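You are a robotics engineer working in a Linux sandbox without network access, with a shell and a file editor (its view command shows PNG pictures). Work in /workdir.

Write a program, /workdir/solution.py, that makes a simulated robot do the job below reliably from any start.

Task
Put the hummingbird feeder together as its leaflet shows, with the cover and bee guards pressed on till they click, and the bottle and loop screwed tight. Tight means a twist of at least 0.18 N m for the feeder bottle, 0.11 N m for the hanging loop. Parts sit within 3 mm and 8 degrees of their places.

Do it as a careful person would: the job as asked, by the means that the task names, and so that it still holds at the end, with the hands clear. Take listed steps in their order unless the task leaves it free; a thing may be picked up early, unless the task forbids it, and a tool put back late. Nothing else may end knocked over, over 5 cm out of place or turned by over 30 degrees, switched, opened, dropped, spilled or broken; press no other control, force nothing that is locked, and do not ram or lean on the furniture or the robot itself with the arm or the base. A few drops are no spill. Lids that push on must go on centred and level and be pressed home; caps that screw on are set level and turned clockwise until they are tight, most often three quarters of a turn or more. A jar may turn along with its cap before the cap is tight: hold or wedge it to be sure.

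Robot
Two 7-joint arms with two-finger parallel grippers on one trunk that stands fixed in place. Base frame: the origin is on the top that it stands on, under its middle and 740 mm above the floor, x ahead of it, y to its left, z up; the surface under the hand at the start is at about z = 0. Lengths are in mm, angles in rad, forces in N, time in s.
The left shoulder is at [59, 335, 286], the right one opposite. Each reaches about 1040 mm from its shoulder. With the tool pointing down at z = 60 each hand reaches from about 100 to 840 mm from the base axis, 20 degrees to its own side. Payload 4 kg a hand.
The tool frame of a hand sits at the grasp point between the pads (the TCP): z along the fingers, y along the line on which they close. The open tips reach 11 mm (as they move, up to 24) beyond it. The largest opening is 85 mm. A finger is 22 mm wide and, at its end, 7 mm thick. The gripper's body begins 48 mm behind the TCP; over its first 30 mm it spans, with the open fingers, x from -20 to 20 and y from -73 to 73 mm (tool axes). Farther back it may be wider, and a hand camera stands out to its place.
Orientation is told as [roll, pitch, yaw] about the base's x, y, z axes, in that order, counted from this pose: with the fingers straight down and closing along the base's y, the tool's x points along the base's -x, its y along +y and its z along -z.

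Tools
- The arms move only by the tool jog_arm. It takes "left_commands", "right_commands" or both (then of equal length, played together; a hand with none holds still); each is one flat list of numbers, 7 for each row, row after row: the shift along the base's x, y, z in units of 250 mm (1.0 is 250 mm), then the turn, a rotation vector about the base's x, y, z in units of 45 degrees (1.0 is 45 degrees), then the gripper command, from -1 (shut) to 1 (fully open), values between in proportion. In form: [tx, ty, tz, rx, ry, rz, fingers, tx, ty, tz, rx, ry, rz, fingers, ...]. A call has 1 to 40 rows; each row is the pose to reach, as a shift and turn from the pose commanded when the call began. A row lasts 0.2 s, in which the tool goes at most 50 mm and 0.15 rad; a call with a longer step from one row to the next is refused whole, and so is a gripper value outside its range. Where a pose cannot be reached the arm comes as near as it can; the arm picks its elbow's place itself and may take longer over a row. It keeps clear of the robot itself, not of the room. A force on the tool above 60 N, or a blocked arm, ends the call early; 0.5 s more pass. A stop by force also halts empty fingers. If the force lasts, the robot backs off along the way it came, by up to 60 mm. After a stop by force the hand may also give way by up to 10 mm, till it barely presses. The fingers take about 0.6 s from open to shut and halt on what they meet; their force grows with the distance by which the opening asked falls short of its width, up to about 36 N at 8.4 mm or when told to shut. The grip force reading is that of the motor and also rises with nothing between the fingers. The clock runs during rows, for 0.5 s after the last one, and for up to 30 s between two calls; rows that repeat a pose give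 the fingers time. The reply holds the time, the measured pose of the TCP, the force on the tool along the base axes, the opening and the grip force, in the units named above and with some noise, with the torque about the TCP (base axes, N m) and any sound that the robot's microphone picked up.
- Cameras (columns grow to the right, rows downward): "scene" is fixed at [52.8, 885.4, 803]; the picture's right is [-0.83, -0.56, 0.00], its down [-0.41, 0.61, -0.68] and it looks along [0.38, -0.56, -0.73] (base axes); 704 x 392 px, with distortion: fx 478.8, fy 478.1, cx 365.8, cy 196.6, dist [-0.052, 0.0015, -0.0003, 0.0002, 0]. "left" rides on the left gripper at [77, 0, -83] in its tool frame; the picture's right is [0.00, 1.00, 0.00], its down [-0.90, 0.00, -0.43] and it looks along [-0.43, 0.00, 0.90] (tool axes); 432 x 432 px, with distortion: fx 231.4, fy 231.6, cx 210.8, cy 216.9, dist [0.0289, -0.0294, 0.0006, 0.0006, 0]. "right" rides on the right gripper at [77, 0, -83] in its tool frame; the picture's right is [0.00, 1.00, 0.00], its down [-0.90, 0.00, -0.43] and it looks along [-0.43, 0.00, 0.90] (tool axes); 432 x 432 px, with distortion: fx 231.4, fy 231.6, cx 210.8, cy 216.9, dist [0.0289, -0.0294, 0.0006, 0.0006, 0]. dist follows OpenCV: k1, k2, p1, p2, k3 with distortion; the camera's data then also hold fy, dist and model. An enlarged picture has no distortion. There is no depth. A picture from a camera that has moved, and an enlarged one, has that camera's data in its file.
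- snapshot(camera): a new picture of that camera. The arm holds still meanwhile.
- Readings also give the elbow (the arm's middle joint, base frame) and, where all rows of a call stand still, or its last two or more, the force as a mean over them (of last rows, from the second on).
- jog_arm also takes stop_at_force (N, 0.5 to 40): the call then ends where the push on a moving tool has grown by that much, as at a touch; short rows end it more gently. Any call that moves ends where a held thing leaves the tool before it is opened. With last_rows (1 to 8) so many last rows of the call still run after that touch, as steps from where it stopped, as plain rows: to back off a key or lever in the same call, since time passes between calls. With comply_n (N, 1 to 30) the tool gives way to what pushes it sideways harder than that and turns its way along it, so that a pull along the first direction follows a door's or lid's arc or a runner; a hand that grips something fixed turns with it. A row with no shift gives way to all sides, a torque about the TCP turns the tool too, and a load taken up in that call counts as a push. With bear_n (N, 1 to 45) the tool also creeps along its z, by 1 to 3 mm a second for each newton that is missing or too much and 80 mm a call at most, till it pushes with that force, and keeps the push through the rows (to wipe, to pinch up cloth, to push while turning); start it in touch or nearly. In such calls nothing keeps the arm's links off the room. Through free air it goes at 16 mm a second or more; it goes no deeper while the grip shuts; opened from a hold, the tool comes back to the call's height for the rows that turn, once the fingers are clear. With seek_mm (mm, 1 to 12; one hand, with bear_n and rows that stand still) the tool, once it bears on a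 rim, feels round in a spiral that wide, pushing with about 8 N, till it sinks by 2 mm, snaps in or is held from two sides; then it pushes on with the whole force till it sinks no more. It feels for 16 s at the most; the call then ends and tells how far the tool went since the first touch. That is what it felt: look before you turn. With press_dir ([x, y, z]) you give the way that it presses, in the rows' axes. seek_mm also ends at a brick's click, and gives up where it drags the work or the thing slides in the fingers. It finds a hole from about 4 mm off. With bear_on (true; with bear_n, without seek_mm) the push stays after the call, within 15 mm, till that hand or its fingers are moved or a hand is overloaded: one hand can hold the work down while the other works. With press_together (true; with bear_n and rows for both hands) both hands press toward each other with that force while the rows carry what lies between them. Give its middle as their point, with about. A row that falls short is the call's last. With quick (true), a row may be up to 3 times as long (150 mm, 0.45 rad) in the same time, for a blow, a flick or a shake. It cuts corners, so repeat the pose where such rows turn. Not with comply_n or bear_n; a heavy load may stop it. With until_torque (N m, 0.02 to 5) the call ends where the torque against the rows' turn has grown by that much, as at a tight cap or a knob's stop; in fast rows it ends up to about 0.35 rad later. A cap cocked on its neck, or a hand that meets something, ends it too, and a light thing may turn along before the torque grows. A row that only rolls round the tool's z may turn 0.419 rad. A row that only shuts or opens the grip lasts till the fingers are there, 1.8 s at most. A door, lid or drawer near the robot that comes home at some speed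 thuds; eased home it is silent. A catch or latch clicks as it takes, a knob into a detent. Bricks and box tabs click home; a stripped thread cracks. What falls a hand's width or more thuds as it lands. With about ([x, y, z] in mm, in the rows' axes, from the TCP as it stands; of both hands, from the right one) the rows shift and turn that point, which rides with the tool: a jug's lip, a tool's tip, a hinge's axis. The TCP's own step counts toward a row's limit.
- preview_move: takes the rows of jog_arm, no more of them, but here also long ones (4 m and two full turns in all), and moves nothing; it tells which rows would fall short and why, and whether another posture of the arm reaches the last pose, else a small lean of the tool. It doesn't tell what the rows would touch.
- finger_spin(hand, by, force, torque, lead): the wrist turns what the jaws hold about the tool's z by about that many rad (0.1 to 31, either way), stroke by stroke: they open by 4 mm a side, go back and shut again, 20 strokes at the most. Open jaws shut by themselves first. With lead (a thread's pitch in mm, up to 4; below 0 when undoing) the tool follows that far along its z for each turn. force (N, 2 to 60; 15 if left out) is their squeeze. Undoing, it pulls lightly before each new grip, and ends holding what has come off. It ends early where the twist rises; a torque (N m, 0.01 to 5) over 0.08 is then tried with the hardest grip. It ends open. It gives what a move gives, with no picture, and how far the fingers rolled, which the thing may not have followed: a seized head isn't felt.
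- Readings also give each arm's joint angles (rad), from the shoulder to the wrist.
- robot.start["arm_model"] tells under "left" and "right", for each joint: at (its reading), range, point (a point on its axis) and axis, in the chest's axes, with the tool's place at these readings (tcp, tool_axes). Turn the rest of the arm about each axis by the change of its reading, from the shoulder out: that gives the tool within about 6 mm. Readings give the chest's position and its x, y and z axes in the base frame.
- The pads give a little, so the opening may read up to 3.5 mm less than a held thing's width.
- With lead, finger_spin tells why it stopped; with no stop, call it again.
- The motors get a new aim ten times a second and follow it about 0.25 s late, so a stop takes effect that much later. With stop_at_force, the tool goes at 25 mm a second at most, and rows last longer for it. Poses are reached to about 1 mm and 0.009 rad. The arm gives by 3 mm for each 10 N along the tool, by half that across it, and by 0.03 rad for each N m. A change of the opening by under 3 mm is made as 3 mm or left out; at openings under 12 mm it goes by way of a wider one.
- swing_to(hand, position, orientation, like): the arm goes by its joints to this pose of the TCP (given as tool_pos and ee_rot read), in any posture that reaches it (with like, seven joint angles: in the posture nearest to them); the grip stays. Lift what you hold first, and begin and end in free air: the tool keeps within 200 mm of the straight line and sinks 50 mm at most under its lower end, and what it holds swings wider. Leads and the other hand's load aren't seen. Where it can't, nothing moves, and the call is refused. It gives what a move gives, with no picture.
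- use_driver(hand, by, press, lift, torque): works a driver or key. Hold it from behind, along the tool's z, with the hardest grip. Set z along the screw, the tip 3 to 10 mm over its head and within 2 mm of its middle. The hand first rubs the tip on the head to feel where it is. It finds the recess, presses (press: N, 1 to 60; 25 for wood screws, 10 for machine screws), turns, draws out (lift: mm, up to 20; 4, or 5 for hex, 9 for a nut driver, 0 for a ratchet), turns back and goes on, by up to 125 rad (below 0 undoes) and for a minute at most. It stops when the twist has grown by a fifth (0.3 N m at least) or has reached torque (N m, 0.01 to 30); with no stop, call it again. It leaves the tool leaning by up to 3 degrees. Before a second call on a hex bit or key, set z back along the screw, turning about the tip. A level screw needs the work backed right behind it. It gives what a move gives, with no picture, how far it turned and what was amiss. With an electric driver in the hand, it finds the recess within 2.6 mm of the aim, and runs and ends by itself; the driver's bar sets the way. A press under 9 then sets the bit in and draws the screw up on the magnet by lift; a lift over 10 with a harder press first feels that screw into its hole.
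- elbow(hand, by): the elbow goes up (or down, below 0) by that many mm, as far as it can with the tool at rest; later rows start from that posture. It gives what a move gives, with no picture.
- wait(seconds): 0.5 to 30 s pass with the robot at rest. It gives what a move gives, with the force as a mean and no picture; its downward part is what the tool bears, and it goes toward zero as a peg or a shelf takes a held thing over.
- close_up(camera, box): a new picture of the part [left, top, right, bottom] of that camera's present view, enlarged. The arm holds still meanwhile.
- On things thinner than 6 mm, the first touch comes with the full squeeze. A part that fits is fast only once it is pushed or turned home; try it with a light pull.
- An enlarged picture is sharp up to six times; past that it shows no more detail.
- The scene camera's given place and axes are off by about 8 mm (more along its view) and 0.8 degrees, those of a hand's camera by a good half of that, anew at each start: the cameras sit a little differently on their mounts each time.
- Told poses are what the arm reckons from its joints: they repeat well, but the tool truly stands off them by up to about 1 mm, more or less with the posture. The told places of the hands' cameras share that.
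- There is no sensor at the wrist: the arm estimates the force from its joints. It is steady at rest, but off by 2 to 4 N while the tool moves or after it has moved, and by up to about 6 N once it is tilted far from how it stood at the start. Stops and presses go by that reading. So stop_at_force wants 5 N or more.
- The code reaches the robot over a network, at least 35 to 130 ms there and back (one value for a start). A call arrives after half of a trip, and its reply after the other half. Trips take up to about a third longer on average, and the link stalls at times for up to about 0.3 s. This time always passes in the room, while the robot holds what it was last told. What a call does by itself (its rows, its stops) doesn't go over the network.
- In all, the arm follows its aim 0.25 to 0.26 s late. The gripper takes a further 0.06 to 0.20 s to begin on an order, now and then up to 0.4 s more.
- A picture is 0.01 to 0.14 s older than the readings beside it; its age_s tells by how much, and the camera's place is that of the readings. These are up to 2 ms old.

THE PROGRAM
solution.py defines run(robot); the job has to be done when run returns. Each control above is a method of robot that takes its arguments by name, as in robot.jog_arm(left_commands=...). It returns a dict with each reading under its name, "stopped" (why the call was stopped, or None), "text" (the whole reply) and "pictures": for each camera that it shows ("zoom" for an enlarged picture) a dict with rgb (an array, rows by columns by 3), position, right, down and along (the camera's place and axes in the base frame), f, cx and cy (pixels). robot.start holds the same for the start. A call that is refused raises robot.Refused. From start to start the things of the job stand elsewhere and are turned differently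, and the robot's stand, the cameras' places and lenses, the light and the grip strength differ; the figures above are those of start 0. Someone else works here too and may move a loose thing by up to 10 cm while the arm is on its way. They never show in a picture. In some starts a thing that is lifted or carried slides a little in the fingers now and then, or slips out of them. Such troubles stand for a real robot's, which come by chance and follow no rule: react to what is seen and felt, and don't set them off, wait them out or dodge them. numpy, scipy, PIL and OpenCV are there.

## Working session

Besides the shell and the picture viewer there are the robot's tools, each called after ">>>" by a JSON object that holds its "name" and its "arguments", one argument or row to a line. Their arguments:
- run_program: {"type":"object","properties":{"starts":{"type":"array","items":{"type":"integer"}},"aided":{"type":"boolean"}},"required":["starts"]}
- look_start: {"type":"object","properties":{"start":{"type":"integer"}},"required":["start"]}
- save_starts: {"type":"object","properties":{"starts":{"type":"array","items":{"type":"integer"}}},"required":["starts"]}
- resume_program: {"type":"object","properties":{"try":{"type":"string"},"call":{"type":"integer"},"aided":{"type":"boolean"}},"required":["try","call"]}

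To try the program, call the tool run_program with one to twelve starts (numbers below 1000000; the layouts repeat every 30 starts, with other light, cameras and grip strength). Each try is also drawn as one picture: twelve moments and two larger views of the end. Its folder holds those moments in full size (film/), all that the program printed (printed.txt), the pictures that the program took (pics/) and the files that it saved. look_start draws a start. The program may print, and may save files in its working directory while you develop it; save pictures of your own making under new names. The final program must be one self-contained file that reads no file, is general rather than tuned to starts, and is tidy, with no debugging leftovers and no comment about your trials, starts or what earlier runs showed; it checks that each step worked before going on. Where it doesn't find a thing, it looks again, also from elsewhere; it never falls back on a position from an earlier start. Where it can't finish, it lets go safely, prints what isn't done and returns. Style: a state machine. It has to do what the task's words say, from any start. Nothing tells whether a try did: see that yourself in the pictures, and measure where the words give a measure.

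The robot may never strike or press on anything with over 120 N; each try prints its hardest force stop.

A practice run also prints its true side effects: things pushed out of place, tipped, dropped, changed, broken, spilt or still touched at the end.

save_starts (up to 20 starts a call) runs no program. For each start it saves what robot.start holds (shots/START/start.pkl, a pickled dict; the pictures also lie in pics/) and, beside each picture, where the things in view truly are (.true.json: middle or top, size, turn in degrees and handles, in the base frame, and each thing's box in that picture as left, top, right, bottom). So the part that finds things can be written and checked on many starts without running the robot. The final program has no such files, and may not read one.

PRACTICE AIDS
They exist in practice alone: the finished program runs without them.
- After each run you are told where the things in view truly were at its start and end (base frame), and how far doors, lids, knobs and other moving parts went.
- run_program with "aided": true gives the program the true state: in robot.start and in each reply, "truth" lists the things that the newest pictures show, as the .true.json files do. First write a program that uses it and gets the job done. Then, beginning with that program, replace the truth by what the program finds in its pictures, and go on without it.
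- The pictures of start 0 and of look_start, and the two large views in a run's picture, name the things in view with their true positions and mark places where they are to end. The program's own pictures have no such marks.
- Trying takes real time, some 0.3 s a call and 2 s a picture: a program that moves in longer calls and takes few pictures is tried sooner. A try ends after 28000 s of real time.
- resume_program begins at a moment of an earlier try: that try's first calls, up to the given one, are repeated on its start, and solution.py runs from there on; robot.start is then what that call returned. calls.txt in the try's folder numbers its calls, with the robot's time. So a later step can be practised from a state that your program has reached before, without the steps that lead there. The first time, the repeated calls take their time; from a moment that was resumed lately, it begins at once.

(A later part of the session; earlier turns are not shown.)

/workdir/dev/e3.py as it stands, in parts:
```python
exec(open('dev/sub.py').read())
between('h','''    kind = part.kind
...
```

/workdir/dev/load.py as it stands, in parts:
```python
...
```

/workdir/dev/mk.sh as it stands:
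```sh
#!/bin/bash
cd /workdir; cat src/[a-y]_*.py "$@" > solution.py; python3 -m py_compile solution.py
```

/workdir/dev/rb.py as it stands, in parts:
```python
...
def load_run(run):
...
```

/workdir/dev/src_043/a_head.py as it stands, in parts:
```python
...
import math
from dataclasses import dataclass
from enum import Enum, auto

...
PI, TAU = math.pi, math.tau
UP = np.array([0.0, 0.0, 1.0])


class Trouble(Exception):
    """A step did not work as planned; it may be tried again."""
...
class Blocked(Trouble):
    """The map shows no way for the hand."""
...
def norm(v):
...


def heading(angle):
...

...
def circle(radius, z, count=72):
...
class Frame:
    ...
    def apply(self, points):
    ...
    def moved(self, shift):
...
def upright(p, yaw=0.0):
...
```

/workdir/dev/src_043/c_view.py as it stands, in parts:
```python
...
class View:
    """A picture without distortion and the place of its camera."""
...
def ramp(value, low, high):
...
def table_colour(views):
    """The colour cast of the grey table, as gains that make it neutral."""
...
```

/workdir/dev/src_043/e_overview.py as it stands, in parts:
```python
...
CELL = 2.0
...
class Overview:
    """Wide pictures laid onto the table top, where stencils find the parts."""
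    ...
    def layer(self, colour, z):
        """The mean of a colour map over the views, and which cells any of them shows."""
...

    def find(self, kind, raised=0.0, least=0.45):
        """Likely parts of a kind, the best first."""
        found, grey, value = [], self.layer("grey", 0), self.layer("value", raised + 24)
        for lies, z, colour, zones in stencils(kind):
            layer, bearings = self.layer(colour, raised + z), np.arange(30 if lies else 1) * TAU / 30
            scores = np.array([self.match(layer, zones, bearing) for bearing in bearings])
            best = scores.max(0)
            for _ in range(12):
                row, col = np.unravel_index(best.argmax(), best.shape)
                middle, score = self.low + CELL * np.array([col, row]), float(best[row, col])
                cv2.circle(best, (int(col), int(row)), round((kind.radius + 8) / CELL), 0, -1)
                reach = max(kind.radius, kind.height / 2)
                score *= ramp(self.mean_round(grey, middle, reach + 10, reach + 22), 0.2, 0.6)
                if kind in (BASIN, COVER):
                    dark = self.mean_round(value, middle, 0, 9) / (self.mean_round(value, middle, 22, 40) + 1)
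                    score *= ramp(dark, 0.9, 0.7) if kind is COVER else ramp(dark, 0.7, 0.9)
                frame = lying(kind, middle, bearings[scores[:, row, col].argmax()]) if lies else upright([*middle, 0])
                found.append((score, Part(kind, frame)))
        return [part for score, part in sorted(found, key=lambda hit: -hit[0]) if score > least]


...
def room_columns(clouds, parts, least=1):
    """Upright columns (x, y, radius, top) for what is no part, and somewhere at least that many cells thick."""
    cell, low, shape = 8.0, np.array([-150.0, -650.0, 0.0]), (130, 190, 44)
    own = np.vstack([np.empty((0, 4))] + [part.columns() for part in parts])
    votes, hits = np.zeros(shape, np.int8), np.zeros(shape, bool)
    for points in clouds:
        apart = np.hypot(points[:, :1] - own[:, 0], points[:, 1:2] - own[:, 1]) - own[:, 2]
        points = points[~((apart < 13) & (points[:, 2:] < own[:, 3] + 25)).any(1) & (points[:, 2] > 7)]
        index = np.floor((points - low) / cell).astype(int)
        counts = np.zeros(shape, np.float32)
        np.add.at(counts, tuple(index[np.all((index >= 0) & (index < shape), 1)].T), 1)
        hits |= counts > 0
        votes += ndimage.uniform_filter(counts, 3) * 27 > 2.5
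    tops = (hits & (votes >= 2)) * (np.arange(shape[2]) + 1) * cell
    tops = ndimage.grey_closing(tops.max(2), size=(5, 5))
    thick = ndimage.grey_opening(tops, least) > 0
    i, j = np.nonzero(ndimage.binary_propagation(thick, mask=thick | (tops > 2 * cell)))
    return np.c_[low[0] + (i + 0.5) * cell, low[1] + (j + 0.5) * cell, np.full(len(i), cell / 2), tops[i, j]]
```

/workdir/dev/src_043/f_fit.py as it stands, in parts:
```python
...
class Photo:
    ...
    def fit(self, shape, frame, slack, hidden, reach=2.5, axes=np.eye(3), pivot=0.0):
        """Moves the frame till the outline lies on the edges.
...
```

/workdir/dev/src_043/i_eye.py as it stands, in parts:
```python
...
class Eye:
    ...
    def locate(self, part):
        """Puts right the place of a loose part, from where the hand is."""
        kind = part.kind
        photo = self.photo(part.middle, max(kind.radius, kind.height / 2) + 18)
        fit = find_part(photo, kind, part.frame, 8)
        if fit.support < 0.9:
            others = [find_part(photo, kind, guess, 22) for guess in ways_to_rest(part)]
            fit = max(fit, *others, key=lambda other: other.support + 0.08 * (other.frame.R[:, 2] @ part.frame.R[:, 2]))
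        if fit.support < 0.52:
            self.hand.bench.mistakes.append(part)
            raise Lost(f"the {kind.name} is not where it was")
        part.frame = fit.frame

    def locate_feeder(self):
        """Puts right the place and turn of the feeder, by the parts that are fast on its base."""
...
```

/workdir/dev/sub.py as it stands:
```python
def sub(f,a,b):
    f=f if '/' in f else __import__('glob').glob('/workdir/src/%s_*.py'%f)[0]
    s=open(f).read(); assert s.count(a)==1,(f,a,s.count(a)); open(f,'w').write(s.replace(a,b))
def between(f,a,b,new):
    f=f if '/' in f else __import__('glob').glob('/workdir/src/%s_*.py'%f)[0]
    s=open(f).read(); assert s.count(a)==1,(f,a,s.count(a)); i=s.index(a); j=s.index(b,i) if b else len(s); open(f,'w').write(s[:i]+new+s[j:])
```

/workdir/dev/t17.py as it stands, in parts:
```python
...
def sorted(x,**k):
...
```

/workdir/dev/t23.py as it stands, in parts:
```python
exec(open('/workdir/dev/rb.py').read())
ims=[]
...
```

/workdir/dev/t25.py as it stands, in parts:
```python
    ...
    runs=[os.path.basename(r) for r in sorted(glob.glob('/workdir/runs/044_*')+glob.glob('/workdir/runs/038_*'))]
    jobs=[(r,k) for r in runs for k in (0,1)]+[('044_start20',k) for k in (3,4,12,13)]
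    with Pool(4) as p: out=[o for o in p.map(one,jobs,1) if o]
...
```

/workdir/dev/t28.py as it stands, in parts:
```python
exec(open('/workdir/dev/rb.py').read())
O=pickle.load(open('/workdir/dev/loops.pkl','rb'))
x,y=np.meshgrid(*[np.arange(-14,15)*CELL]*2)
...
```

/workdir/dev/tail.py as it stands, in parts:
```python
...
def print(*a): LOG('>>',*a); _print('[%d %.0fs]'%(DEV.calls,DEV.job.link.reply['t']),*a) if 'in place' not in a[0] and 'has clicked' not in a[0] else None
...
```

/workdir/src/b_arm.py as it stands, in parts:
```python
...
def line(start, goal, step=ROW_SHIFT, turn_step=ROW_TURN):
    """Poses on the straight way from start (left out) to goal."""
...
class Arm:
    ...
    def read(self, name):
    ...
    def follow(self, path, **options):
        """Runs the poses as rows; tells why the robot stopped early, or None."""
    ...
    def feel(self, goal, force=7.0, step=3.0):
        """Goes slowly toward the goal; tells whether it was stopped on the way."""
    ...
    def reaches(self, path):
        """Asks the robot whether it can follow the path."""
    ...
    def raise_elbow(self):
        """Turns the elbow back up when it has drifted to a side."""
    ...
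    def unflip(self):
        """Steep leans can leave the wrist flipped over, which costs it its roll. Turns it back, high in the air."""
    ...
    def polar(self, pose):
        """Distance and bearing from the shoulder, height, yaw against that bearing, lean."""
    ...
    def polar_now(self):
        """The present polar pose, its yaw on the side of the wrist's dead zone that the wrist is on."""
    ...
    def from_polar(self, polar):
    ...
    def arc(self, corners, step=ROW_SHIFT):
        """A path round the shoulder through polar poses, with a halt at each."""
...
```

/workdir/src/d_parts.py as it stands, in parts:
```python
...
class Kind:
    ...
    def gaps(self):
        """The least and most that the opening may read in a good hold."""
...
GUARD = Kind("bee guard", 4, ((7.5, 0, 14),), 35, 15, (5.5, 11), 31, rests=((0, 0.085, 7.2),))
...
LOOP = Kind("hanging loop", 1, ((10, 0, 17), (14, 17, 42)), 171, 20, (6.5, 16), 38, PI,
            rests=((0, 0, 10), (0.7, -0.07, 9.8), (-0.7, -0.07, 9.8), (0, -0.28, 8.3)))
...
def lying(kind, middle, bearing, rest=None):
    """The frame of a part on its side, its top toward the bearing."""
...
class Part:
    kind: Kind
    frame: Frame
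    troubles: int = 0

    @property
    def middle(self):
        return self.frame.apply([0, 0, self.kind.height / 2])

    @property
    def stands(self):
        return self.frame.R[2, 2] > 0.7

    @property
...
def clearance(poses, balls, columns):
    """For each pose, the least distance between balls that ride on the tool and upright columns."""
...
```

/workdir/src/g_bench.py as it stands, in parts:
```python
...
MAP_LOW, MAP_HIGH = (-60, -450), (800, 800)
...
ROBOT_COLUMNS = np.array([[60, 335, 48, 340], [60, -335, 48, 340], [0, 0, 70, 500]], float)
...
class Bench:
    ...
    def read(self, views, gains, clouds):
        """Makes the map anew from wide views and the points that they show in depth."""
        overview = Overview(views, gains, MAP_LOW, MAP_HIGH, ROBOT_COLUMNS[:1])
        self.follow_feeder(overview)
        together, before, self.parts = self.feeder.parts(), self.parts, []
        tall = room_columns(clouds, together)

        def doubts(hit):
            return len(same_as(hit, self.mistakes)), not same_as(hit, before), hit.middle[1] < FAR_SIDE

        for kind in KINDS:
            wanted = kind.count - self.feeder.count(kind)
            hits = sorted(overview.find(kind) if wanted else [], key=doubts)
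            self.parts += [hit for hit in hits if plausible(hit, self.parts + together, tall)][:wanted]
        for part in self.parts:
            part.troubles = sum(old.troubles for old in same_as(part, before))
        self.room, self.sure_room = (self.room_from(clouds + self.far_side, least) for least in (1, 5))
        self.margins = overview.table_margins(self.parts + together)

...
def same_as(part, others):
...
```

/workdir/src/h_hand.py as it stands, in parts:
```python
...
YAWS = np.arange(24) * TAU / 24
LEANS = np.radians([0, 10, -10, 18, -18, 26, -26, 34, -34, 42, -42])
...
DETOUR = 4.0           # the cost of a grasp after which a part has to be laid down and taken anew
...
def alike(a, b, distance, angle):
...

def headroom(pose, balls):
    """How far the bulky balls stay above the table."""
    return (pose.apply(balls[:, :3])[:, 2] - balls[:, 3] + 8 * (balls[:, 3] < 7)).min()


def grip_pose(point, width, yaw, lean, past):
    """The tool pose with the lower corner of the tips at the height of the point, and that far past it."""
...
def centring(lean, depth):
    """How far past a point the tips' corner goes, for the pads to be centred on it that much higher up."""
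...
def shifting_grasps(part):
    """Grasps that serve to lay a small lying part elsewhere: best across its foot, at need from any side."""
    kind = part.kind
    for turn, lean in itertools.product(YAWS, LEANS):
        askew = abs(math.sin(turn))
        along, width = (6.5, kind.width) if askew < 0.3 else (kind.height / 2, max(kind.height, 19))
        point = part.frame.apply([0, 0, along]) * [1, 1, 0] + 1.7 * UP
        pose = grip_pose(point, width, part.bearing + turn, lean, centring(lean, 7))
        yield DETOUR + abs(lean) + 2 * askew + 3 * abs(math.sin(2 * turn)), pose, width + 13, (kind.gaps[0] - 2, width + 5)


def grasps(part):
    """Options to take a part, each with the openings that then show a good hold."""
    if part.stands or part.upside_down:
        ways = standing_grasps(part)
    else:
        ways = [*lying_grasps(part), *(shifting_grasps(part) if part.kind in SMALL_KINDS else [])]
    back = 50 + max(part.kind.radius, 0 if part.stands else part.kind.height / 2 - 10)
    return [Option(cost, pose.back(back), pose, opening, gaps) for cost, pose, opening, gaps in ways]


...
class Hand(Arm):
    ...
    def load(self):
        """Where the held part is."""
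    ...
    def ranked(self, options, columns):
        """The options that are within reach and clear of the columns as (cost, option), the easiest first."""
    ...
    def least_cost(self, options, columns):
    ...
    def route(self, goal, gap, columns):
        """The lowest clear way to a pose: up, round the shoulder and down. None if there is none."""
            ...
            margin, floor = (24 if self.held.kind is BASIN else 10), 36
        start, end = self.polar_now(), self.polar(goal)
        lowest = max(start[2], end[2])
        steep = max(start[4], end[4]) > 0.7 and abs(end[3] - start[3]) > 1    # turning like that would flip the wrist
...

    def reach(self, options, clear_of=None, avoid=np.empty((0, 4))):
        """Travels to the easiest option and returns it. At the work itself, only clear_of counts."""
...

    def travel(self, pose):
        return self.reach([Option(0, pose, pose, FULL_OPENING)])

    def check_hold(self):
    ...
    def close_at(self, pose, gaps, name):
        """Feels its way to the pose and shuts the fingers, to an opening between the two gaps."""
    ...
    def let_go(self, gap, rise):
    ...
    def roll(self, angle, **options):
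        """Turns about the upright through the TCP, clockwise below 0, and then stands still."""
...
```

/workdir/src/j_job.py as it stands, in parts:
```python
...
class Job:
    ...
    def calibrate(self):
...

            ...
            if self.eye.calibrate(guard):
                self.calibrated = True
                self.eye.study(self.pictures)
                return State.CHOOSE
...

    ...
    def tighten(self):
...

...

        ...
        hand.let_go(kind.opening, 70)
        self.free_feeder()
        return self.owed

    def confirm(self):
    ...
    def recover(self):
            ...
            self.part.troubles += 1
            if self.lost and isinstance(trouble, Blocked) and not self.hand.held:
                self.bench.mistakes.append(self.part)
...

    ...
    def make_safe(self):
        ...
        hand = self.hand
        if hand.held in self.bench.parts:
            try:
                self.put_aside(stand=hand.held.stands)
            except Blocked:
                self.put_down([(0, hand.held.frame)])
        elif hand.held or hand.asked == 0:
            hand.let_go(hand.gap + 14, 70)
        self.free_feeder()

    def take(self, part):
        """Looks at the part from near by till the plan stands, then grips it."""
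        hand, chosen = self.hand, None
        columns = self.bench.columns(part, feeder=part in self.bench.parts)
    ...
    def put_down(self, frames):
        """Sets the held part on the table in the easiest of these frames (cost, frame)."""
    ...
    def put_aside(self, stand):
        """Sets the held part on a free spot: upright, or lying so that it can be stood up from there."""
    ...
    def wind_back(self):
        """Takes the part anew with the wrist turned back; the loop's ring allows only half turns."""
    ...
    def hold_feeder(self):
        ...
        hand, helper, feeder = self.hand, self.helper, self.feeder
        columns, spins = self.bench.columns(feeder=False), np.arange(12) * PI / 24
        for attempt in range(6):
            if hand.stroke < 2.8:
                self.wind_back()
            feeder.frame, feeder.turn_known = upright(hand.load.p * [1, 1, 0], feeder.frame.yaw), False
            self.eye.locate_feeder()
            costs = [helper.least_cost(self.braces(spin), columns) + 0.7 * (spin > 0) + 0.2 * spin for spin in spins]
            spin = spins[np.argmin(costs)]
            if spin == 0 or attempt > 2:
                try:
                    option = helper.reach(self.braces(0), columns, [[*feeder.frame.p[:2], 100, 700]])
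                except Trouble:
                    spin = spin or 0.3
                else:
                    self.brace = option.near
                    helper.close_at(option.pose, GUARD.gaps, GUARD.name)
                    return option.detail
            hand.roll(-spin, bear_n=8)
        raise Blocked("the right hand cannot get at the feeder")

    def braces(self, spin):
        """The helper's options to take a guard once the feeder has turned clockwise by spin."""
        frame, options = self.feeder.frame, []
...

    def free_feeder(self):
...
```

```bash
cd /workdir && cat > /tmp/e.py <<'EOF'
exec(open('dev/sub.py').read())
sub('a','from dataclasses import dataclass\n','from contextlib import suppress\nfrom dataclasses import dataclass\n')
between('h','''        start, end = self.polar_now(), self.polar(goal)
        lowest''','''    def reach(self''','''        ends = [self.polar_now(), self.polar(goal)]
        heights = np.arange(max(ends[0][2], ends[1][2]), max(ends[0][2], ends[1][2], 430) + 1, 15)
        # close by the trunk no height gives the full margin
        first, last = np.maximum(-4, clearance([self.from_polar(at_height(end, heights[-1])) for end in ends], balls, columns) - 1)
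        # turning while steeply leant would flip the wrist
        steep = max(ends[0][4], ends[1][4]) > 0.7 and abs(ends[1][3] - ends[0][3]) > 1
        for z, plumb, detour in itertools.product(heights, {steep: 0, False: 0}, (None, 380)):
            outer = inner = [at_height(end, z) for end in ends]
            if plumb:
                inner = [np.r_[0.7 * near[:3] + 0.3 * far[:3], near[3], 0] for near, far in (outer, outer[::-1])]
            corners = [outer[0], *(np.r_[detour or polar[0], polar[1:]] for polar in inner), outer[1]]
            level = [self.from_polar(corners[0])] + self.arc(corners, 14)
            steps = 2 * np.arange(len(level))
            margins = np.minimum(margin, np.minimum(first + steps, last + steps[::-1]))
            if (min(headroom(pose, balls) for pose in level) > floor and np.all(clearance(level, balls, columns) > margins)
                    and max(map(self.strain, level[1::3] + level[-1:])) < math.inf):
                return self.arc([ends[0], *corners, ends[1]])
        return None

'''.replace('{steep: 0, False: 0}','(True, False) if steep else (False,)'))
sub('h','def headroom(pose, balls):','''def at_height(polar, z):
    return np.r_[polar[:2], z, polar[3:]]


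def headroom(pose, balls):''')
between('h','''    for turn, lean in itertools.product(YAWS, LEANS):
        askew''','''def grasps(part):''','''    for turn, lean, aside in itertools.product(YAWS, LEANS, (0, -6, 6)):
        askew = abs(math.sin(turn))
        along, width = (6.5, kind.width) if askew < 0.3 else (kind.height / 2, max(kind.height, 19))
        point = part.frame.apply([0, 0, along]) * [1, 1, 0] + 1.7 * UP + aside * heading(part.bearing + turn)
        pose = grip_pose(point, width, part.bearing + turn, lean, centring(lean, 7))
        cost = DETOUR + abs(lean) + 2 * askew + 3 * abs(math.sin(2 * turn)) + abs(aside) / 3
        yield cost, pose, width + 13, (kind.gaps[0] - 2, width + 9)


''')
# the loop's likeness
sub('e','''    def find(self, kind''','''    def likeness_to_loop(self, layer, point):
        """How closely the brightness round a point follows the outline of a lying loop."""
        patch = np.log(cv2.getRectSubPix(layer[0], (37, 37), (point - self.low) / CELL) + 1)
        x, y = np.meshgrid(*[np.arange(-14, 15) * CELL] * 2)
        best = 0.0
        for c, s, _ in circle(1, 0, 30):
            along, across = c * x + s * y, c * y - s * x
            radius = np.hypot(along - 7, across)
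            dark = np.maximum((np.abs(along + 12.5) < 8.5) & (np.abs(across) < 10), (radius < 14) * np.where(radius < 8, 0.6, 1))
            template = cv2.GaussianBlur(-dark.astype(np.float32), (0, 0), 1)
            best = max(best, cv2.matchTemplate(patch, template, cv2.TM_CCOEFF_NORMED).max())
        return best

    def find(self, kind''')
sub('e','''        found, grey, value = [], self.layer("grey", 0), self.layer("value", raised + 24)
''','''        found, grey, value = [], self.layer("grey", 0), self.layer("value", 10 if kind is LOOP else raised + 24)
''')
sub('e','''                frame = lying(kind, middle, bearings''','''                if kind is LOOP and lies:    # the dark insides of other things are as black
                    score *= 2 * ramp(self.likeness_to_loop(value, middle), 0.76, 0.9)
                frame = lying(kind, middle, bearings''')
sub('d','''    troubles: int = 0
''','''    troubles: int = 0
    sure: bool = False    # seen from near by
''')
sub('i','''        part.frame = fit.frame

''','''        part.frame, part.sure = fit.frame, True

''')
sub('g','''            part.troubles = sum(old.troubles for old in same_as(part, before))
''','''            for old in same_as(part, before):
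                part.troubles, part.sure = old.troubles, old.sure
''')
sub('j','isinstance(trouble, Blocked) and not self.hand.held:','isinstance(trouble, Blocked) and not self.part.sure:')
sub('j','''                self.calibrated = True
''','''                self.calibrated, self.bench.parts = True, []
''')
between('j','''        if hand.held in self.bench.parts:
            try:''','''        self.free_feeder()

    def take''','''        if hand.held in self.bench.parts:
            with suppress(Blocked):
                self.put_aside(stand=hand.held.stands)
        if hand.held in self.bench.parts:
            with suppress(Blocked):
                self.put_down([(0, hand.held.frame)])
        if hand.held in self.bench.parts:
            hand.feel(hand.aim.moved(-UP * max(2.0, hand.load.p[2] - hand.held.frame.p[2])))
            self.lost = True
        if hand.held or hand.asked == 0:
            hand.let_go(hand.gap + 14, 70)
''')
EOF
python3 /tmp/e.py; dev/mk.sh dev/tail.py; python3 dev/t23.py | grep -v "room -"
cat > dev/t29.py <<'EOF'
exec(open('/workdir/dev/rb.py').read())
O=pickle.load(open('/workdir/dev/loops.pkl','rb'))
for o in O:
    ov=Overview.__new__(Overview); ov.low=np.array(MAP_LOW,float)
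    D=None
    if o['k']>0 and o['run']!='044_start20': continue
    D=load_run(o['run']); views=[View(p['pic'],D['err']) for p in D['sweeps'][o['k']]]
    ov=Overview(views,table_colour(views),MAP_LOW,MAP_HIGH,ROBOT_COLUMNS[:1])
    h=ov.find(LOOP); v=ov.layer('value',10)
    print(o['run'],o['k'],'ok' if h and norm(h[0].middle[:2]-o['true'][:2])<12 else 'BAD','%.2f'%ov.likeness_to_loop(v,np.array(o['true'][:2],float)),[('S' if x.stands else 'L')+str(x.middle[:2]) for x in h[1:5]],len(h))
EOF
python3 dev/t29.py
```

```text
16
   parking room [60.] [372.2  -1.  430.   -0.6  -0. ]
  bearing -75 strain 1.6 head 47.5 room 60.0 sure 60.0 route True
  bearing -60 strain 1.0 head 47.5 room 60.0 sure 60.0 route True
  bearing -45 strain 0.5 head 47.5 room 60.0 sure 60.0 route False
  bearing -30 strain 0.3 head 47.5 room 12.1 sure 12.1 route False
  bearing 150 strain 0.3 head 47.5 room 29.5 sure 29.5 route False
22
   parking room [60.] [372.2  -1.  430.   -0.6  -0. ]
  bearing -105 strain 1.8 head 47.5 room 43.5 sure 43.5 route True
  bearing -90 strain 0.6 head 47.5 room 8.1 sure 8.1 route True
  bearing 120 strain 1.1 head 47.5 room 54.1 sure 54.1 route False
  bearing 135 strain 0.1 head 47.5 room 39.3 sure 39.3 route False
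  bearing 150 strain 0.3 head 47.5 room 60.0 sure 60.0 route False
26
   parking room [60.] [372.2  -1.  430.   -0.6  -0. ]
  bearing -90 strain 1.7 head 47.5 room 41.8 sure 51.5 route True
  bearing -75 strain 1.1 head 47.5 room 60.0 sure 60.0 route True
  bearing 150 strain 0.2 head 47.5 room 11.6 sure 11.6 route False
  bearing 165 strain 0.6 head 47.5 room 3.1 sure 3.1 route False
038_start10 0 ok 0.96 ['S[ 464. -432.]', 'L[ 466. -442.]', 'S[ 416. -332.]'] 4
038_start11 0 ok 0.95 ['S[ 418. -280.]', 'S[ 370. -178.]'] 3
038_start12 0 ok 0.96 ['S[ 468. -332.]', 'S[ 418. -228.]', 'S[166. 284.]'] 4
038_start13 0 ok 0.91 ['S[ 468. -230.]', 'S[ 364. -416.]', 'S[ 420. -126.]', 'S[ 262. -450.]'] 7
038_start14 0 ok 0.94 ['L[ 416. -440.]', 'S[ 414. -434.]', 'S[448. -26.]', 'S[ 274. -390.]'] 5
038_start15 0 ok 0.95 ['S[ 418. -282.]', 'S[ 370. -178.]', 'L[ 690. -270.]', 'S[ 196. -396.]'] 5
038_start2 0 ok 0.93 ['L[ 464. -442.]', 'S[ 466. -434.]', 'S[ 416. -332.]', 'S[ 274. -290.]'] 6
038_start5 0 ok 0.93 ['S[ 468. -330.]', 'S[ 418. -228.]', 'S[ 274. -190.]'] 4
038_start6 0 ok 0.95 ['S[ 466. -228.]', 'S[ 362. -414.]', 'S[ 258. -450.]', 'S[ 418. -124.]'] 6
038_start7 0 ok 0.92 ['S[ 466. -330.]', 'S[ 416. -228.]', 'S[468. 264.]'] 4
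038_start8 0 ok 0.96 ['S[ 416. -284.]', 'S[ 368. -178.]', 'S[ 194. -396.]', 'S[434. -14.]'] 6
038_start9 0 ok 0.94 ['S[ 416. -280.]', 'S[ 368. -176.]', 'S[ 194. -394.]'] 4
044_start13 0 ok 0.91 ['S[ 468. -230.]', 'S[ 364. -416.]', 'S[ 418. -124.]', 'S[ 262. -450.]'] 7
044_start16 0 ok 0.96 ['L[ 368. -384.]', 'S[ 366. -384.]'] 3
044_start17 0 ok 0.92 ['S[ 470. -226.]', 'S[ 366. -412.]', 'S[ 264. -448.]', 'S[ 558. -450.]'] 7
044_start19 0 ok 0.89 ['S[ 470. -230.]', 'S[ 364. -416.]', 'S[ 260. -450.]', 'S[ 420. -124.]'] 6
044_start20 0 ok 0.95 ['L[ 412. -442.]', 'S[ 412. -434.]', 'S[ 364. -332.]'] 4
044_start20 1 ok 0.94 ['L[ 410. -442.]', 'S[ 412. -434.]', 'S[ 362. -334.]'] 4
044_start21 0 ok 0.89 ['S[ 416. -380.]', 'S[ 366. -280.]', 'S[ 386. -450.]', 'S[ 646. -388.]'] 6
044_start22 0 ok 0.94 ['S[ 416. -330.]', 'S[ 368. -228.]'] 3
044_start23 0 ok 0.96 ['S[ 420. -178.]', 'S[ 312. -364.]', 'S[ 794. -354.]', 'S[ 508. -406.]'] 7
044_start24 0 ok 0.94 ['S[ 468. -232.]', 'S[ 364. -418.]', 'S[ 418. -126.]', 'S[ 262. -450.]'] 7
044_start25 0 ok 0.90 ['S[ 416. -280.]', 'S[ 368. -176.]', 'S[ 194. -394.]'] 4
044_start26 0 ok 0.88 ['S[ 416. -382.]', 'S[ 368. -280.]'] 3
044_start8 0 ok 0.96 ['S[ 416. -282.]', 'S[ 368. -178.]', 'S[434. -14.]', 'S[ 194. -394.]'] 6
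044_start20 3 ok 0.87 ['L[ 412. -442.]', 'S[ 412. -434.]', 'S[ 364. -332.]'] 4
044_start20 4 ok 0.87 ['L[ 412. -442.]', 'S[ 412. -434.]', 'S[ 364. -334.]'] 4
044_start20 12 ok 0.92 ['L[ 412. -442.]', 'S[ 412. -434.]', 'S[ 364. -332.]', 'S[340. -28.]'] 5
044_start20 13 ok 0.93 ['S[ 414. -432.]', 'S[ 364. -332.]', 'L[ 410. -442.]', 'S[ 576. -450.]'] 6
```

```bash
cd /workdir && cat > /tmp/e.py <<'EOF'
exec(open('dev/sub.py').read())
between('h','''        heights = np.arange(max(ends[0][2]''','''        # turning while steeply''','''        low, high = sorted(end[2] for end in ends)
        heights = [*np.arange(high, max(high, 430) + 1, 15), *np.arange(high - 40, max(low, 240), -40)]
        # close by the trunk no height gives the full margin
        tops = [self.from_polar(at_height(end, max(heights))) for end in ends]
        first, last = np.maximum(-4, clearance(tops, balls, columns) - 1)
''')
between('h','''    def reach(self''','''    def travel(self''','''    def plan(self, options, clear_of=None, avoid=NO_COLUMNS):
        """The easiest option with the way to it, or None. At the work itself, only clear_of counts."""
        columns, failed = np.vstack([self.bench.columns(self.held), avoid]), []
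        for _, option in self.ranked(options, columns if clear_of is None else clear_of):
            if len(failed) == 12:
                break
            if not any(alike(option.pose, pose, 30, 0.1) for pose in failed):
                path = self.route(option.near, option.opening, columns)
                if path and self.reaches(path + line(option.near, option.pose)):
                    return option, path
                failed.append(option.pose)
        return None

    def reach(self, options, clear_of=None, avoid=NO_COLUMNS):
        """Travels to the easiest option and returns it."""
        self.unflip()
        plan = self.plan(options, clear_of, avoid)
        if not plan:
            raise Blocked(f"the {self.side} hand finds no clear pose within reach")
        option, path = plan
        self.asked = 0 if self.held else option.opening
        why = self.follow(path)
        self.check_hold()
        if why:
            raise Trouble(f"the {self.side} hand did not get through: {why}")
        self.raise_elbow()
        return option

''')
sub('a','UP = np.array([0.0, 0.0, 1.0])\n','UP = np.array([0.0, 0.0, 1.0])\nNO_COLUMNS = np.empty((0, 4))    # things are mapped as upright columns: x, y, radius, top\n')
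sub('e','np.vstack([np.empty((0, 4))] +','np.vstack([NO_COLUMNS] +')
between('j','''        columns, spins = self.bench.columns(feeder=False), np''','''    def braces(self''','''        columns, spins = self.bench.columns(feeder=False), np.arange(12) * PI / 24
        for attempt in range(6):
            if hand.stroke < 2.8:
                self.wind_back()
            feeder.frame, feeder.turn_known = upright(hand.load.p * [1, 1, 0], feeder.frame.yaw), False
            self.eye.locate_feeder()
            other_arm = [[*feeder.frame.p[:2], 100, 700]]
            costs = {spin: helper.least_cost(self.braces(spin), columns) + (0.7 + attempt) * (spin > 0) + 0.2 * spin
                     for spin in spins}
            spin = next((spin for spin in sorted(spins, key=costs.get)
                         if helper.plan(self.braces(spin), columns, other_arm)), None)
            if spin is None:
                break
            if spin == 0:
                option = helper.reach(self.braces(0), columns, other_arm)
                self.brace = option.near
                helper.close_at(option.pose, GUARD.gaps, GUARD.name)
                return option.detail
            hand.roll(-spin, bear_n=8)
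        raise Blocked("the right hand cannot get at the feeder")

''')
EOF
python3 /tmp/e.py; dev/mk.sh dev/tail.py; python3 dev/t23.py | grep -v "room -"; for s in 8 13 17 19 20 23 24 25; do grep "reached right" runs/044_start$s/log.txt | grep -v "250. -650" | cut -c1-90; done
```

```text
16
   parking room [60.] [372.2  -1.  430.   -0.6  -0. ]
  bearing -75 strain 1.6 head 47.5 room 60.0 sure 60.0 route True
  bearing -60 strain 1.0 head 47.5 room 60.0 sure 60.0 route True
  bearing -45 strain 0.5 head 47.5 room 60.0 sure 60.0 route True
  bearing -30 strain 0.3 head 47.5 room 12.1 sure 12.1 route True
  bearing 150 strain 0.3 head 47.5 room 29.5 sure 29.5 route False
22
   parking room [60.] [372.2  -1.  430.   -0.6  -0. ]
  bearing -105 strain 1.8 head 47.5 room 43.5 sure 43.5 route True
  bearing -90 strain 0.6 head 47.5 room 8.1 sure 8.1 route True
  bearing 120 strain 1.1 head 47.5 room 54.1 sure 54.1 route False
  bearing 135 strain 0.1 head 47.5 room 39.3 sure 39.3 route False
  bearing 150 strain 0.3 head 47.5 room 60.0 sure 60.0 route False
26
   parking room [60.] [372.2  -1.  430.   -0.6  -0. ]
  bearing -90 strain 1.7 head 47.5 room 41.8 sure 51.5 route True
  bearing -75 strain 1.1 head 47.5 room 60.0 sure 60.0 route True
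  bearing 150 strain 0.2 head 47.5 room 11.6 sure 11.6 route False
  bearing 165 strain 0.6 head 47.5 room 3.1 sure 3.1 route False
   reached right [484.5 -31.8  61.4] twist -2.11 lean 60 cost 0.0
   reached right [488.3 -36.6  61.4] twist -2.17 lean 60 cost 0.0
   reached right [418.5 274.6  61.4] twist -2.30 lean 60 cost 0.0
   reached right [429.4 278.2  61.4] twist -2.22 lean 60 cost 0.0
   reached right [532.9 -17.2  61.4] twist -2.29 lean 60 cost 0.0
   reached right [533.6 -17.5  61.4] twist -2.35 lean 60 cost 0.0
   reached right [480.8  37.9  61.4] twist -2.17 lean 60 cost 0.0
   reached right [487.   34.1  61.4] twist -2.22 lean 60 cost 0.0
   reached right [378.2 122.6  61.4] twist -1.83 lean 60 cost 0.0
   reached right [376.1 111.   61.4] twist -1.99 lean 60 cost 0.0
   reached right [462.4  76.5  61.4] twist -2.21 lean 60 cost 0.0
   reached right [465.7  76.   61.4] twist -2.26 lean 60 cost 0.0
   reached right [457.5  70.2  61.4] twist -2.09 lean 60 cost 0.0
   reached right [467.4  66.9  61.4] twist -2.04 lean 60 cost 0.0
   reached right [422.7  32.3  61.4] twist -2.01 lean 60 cost 0.0
   reached right [423.8  29.2  61.4] twist -1.98 lean 60 cost 0.0
```

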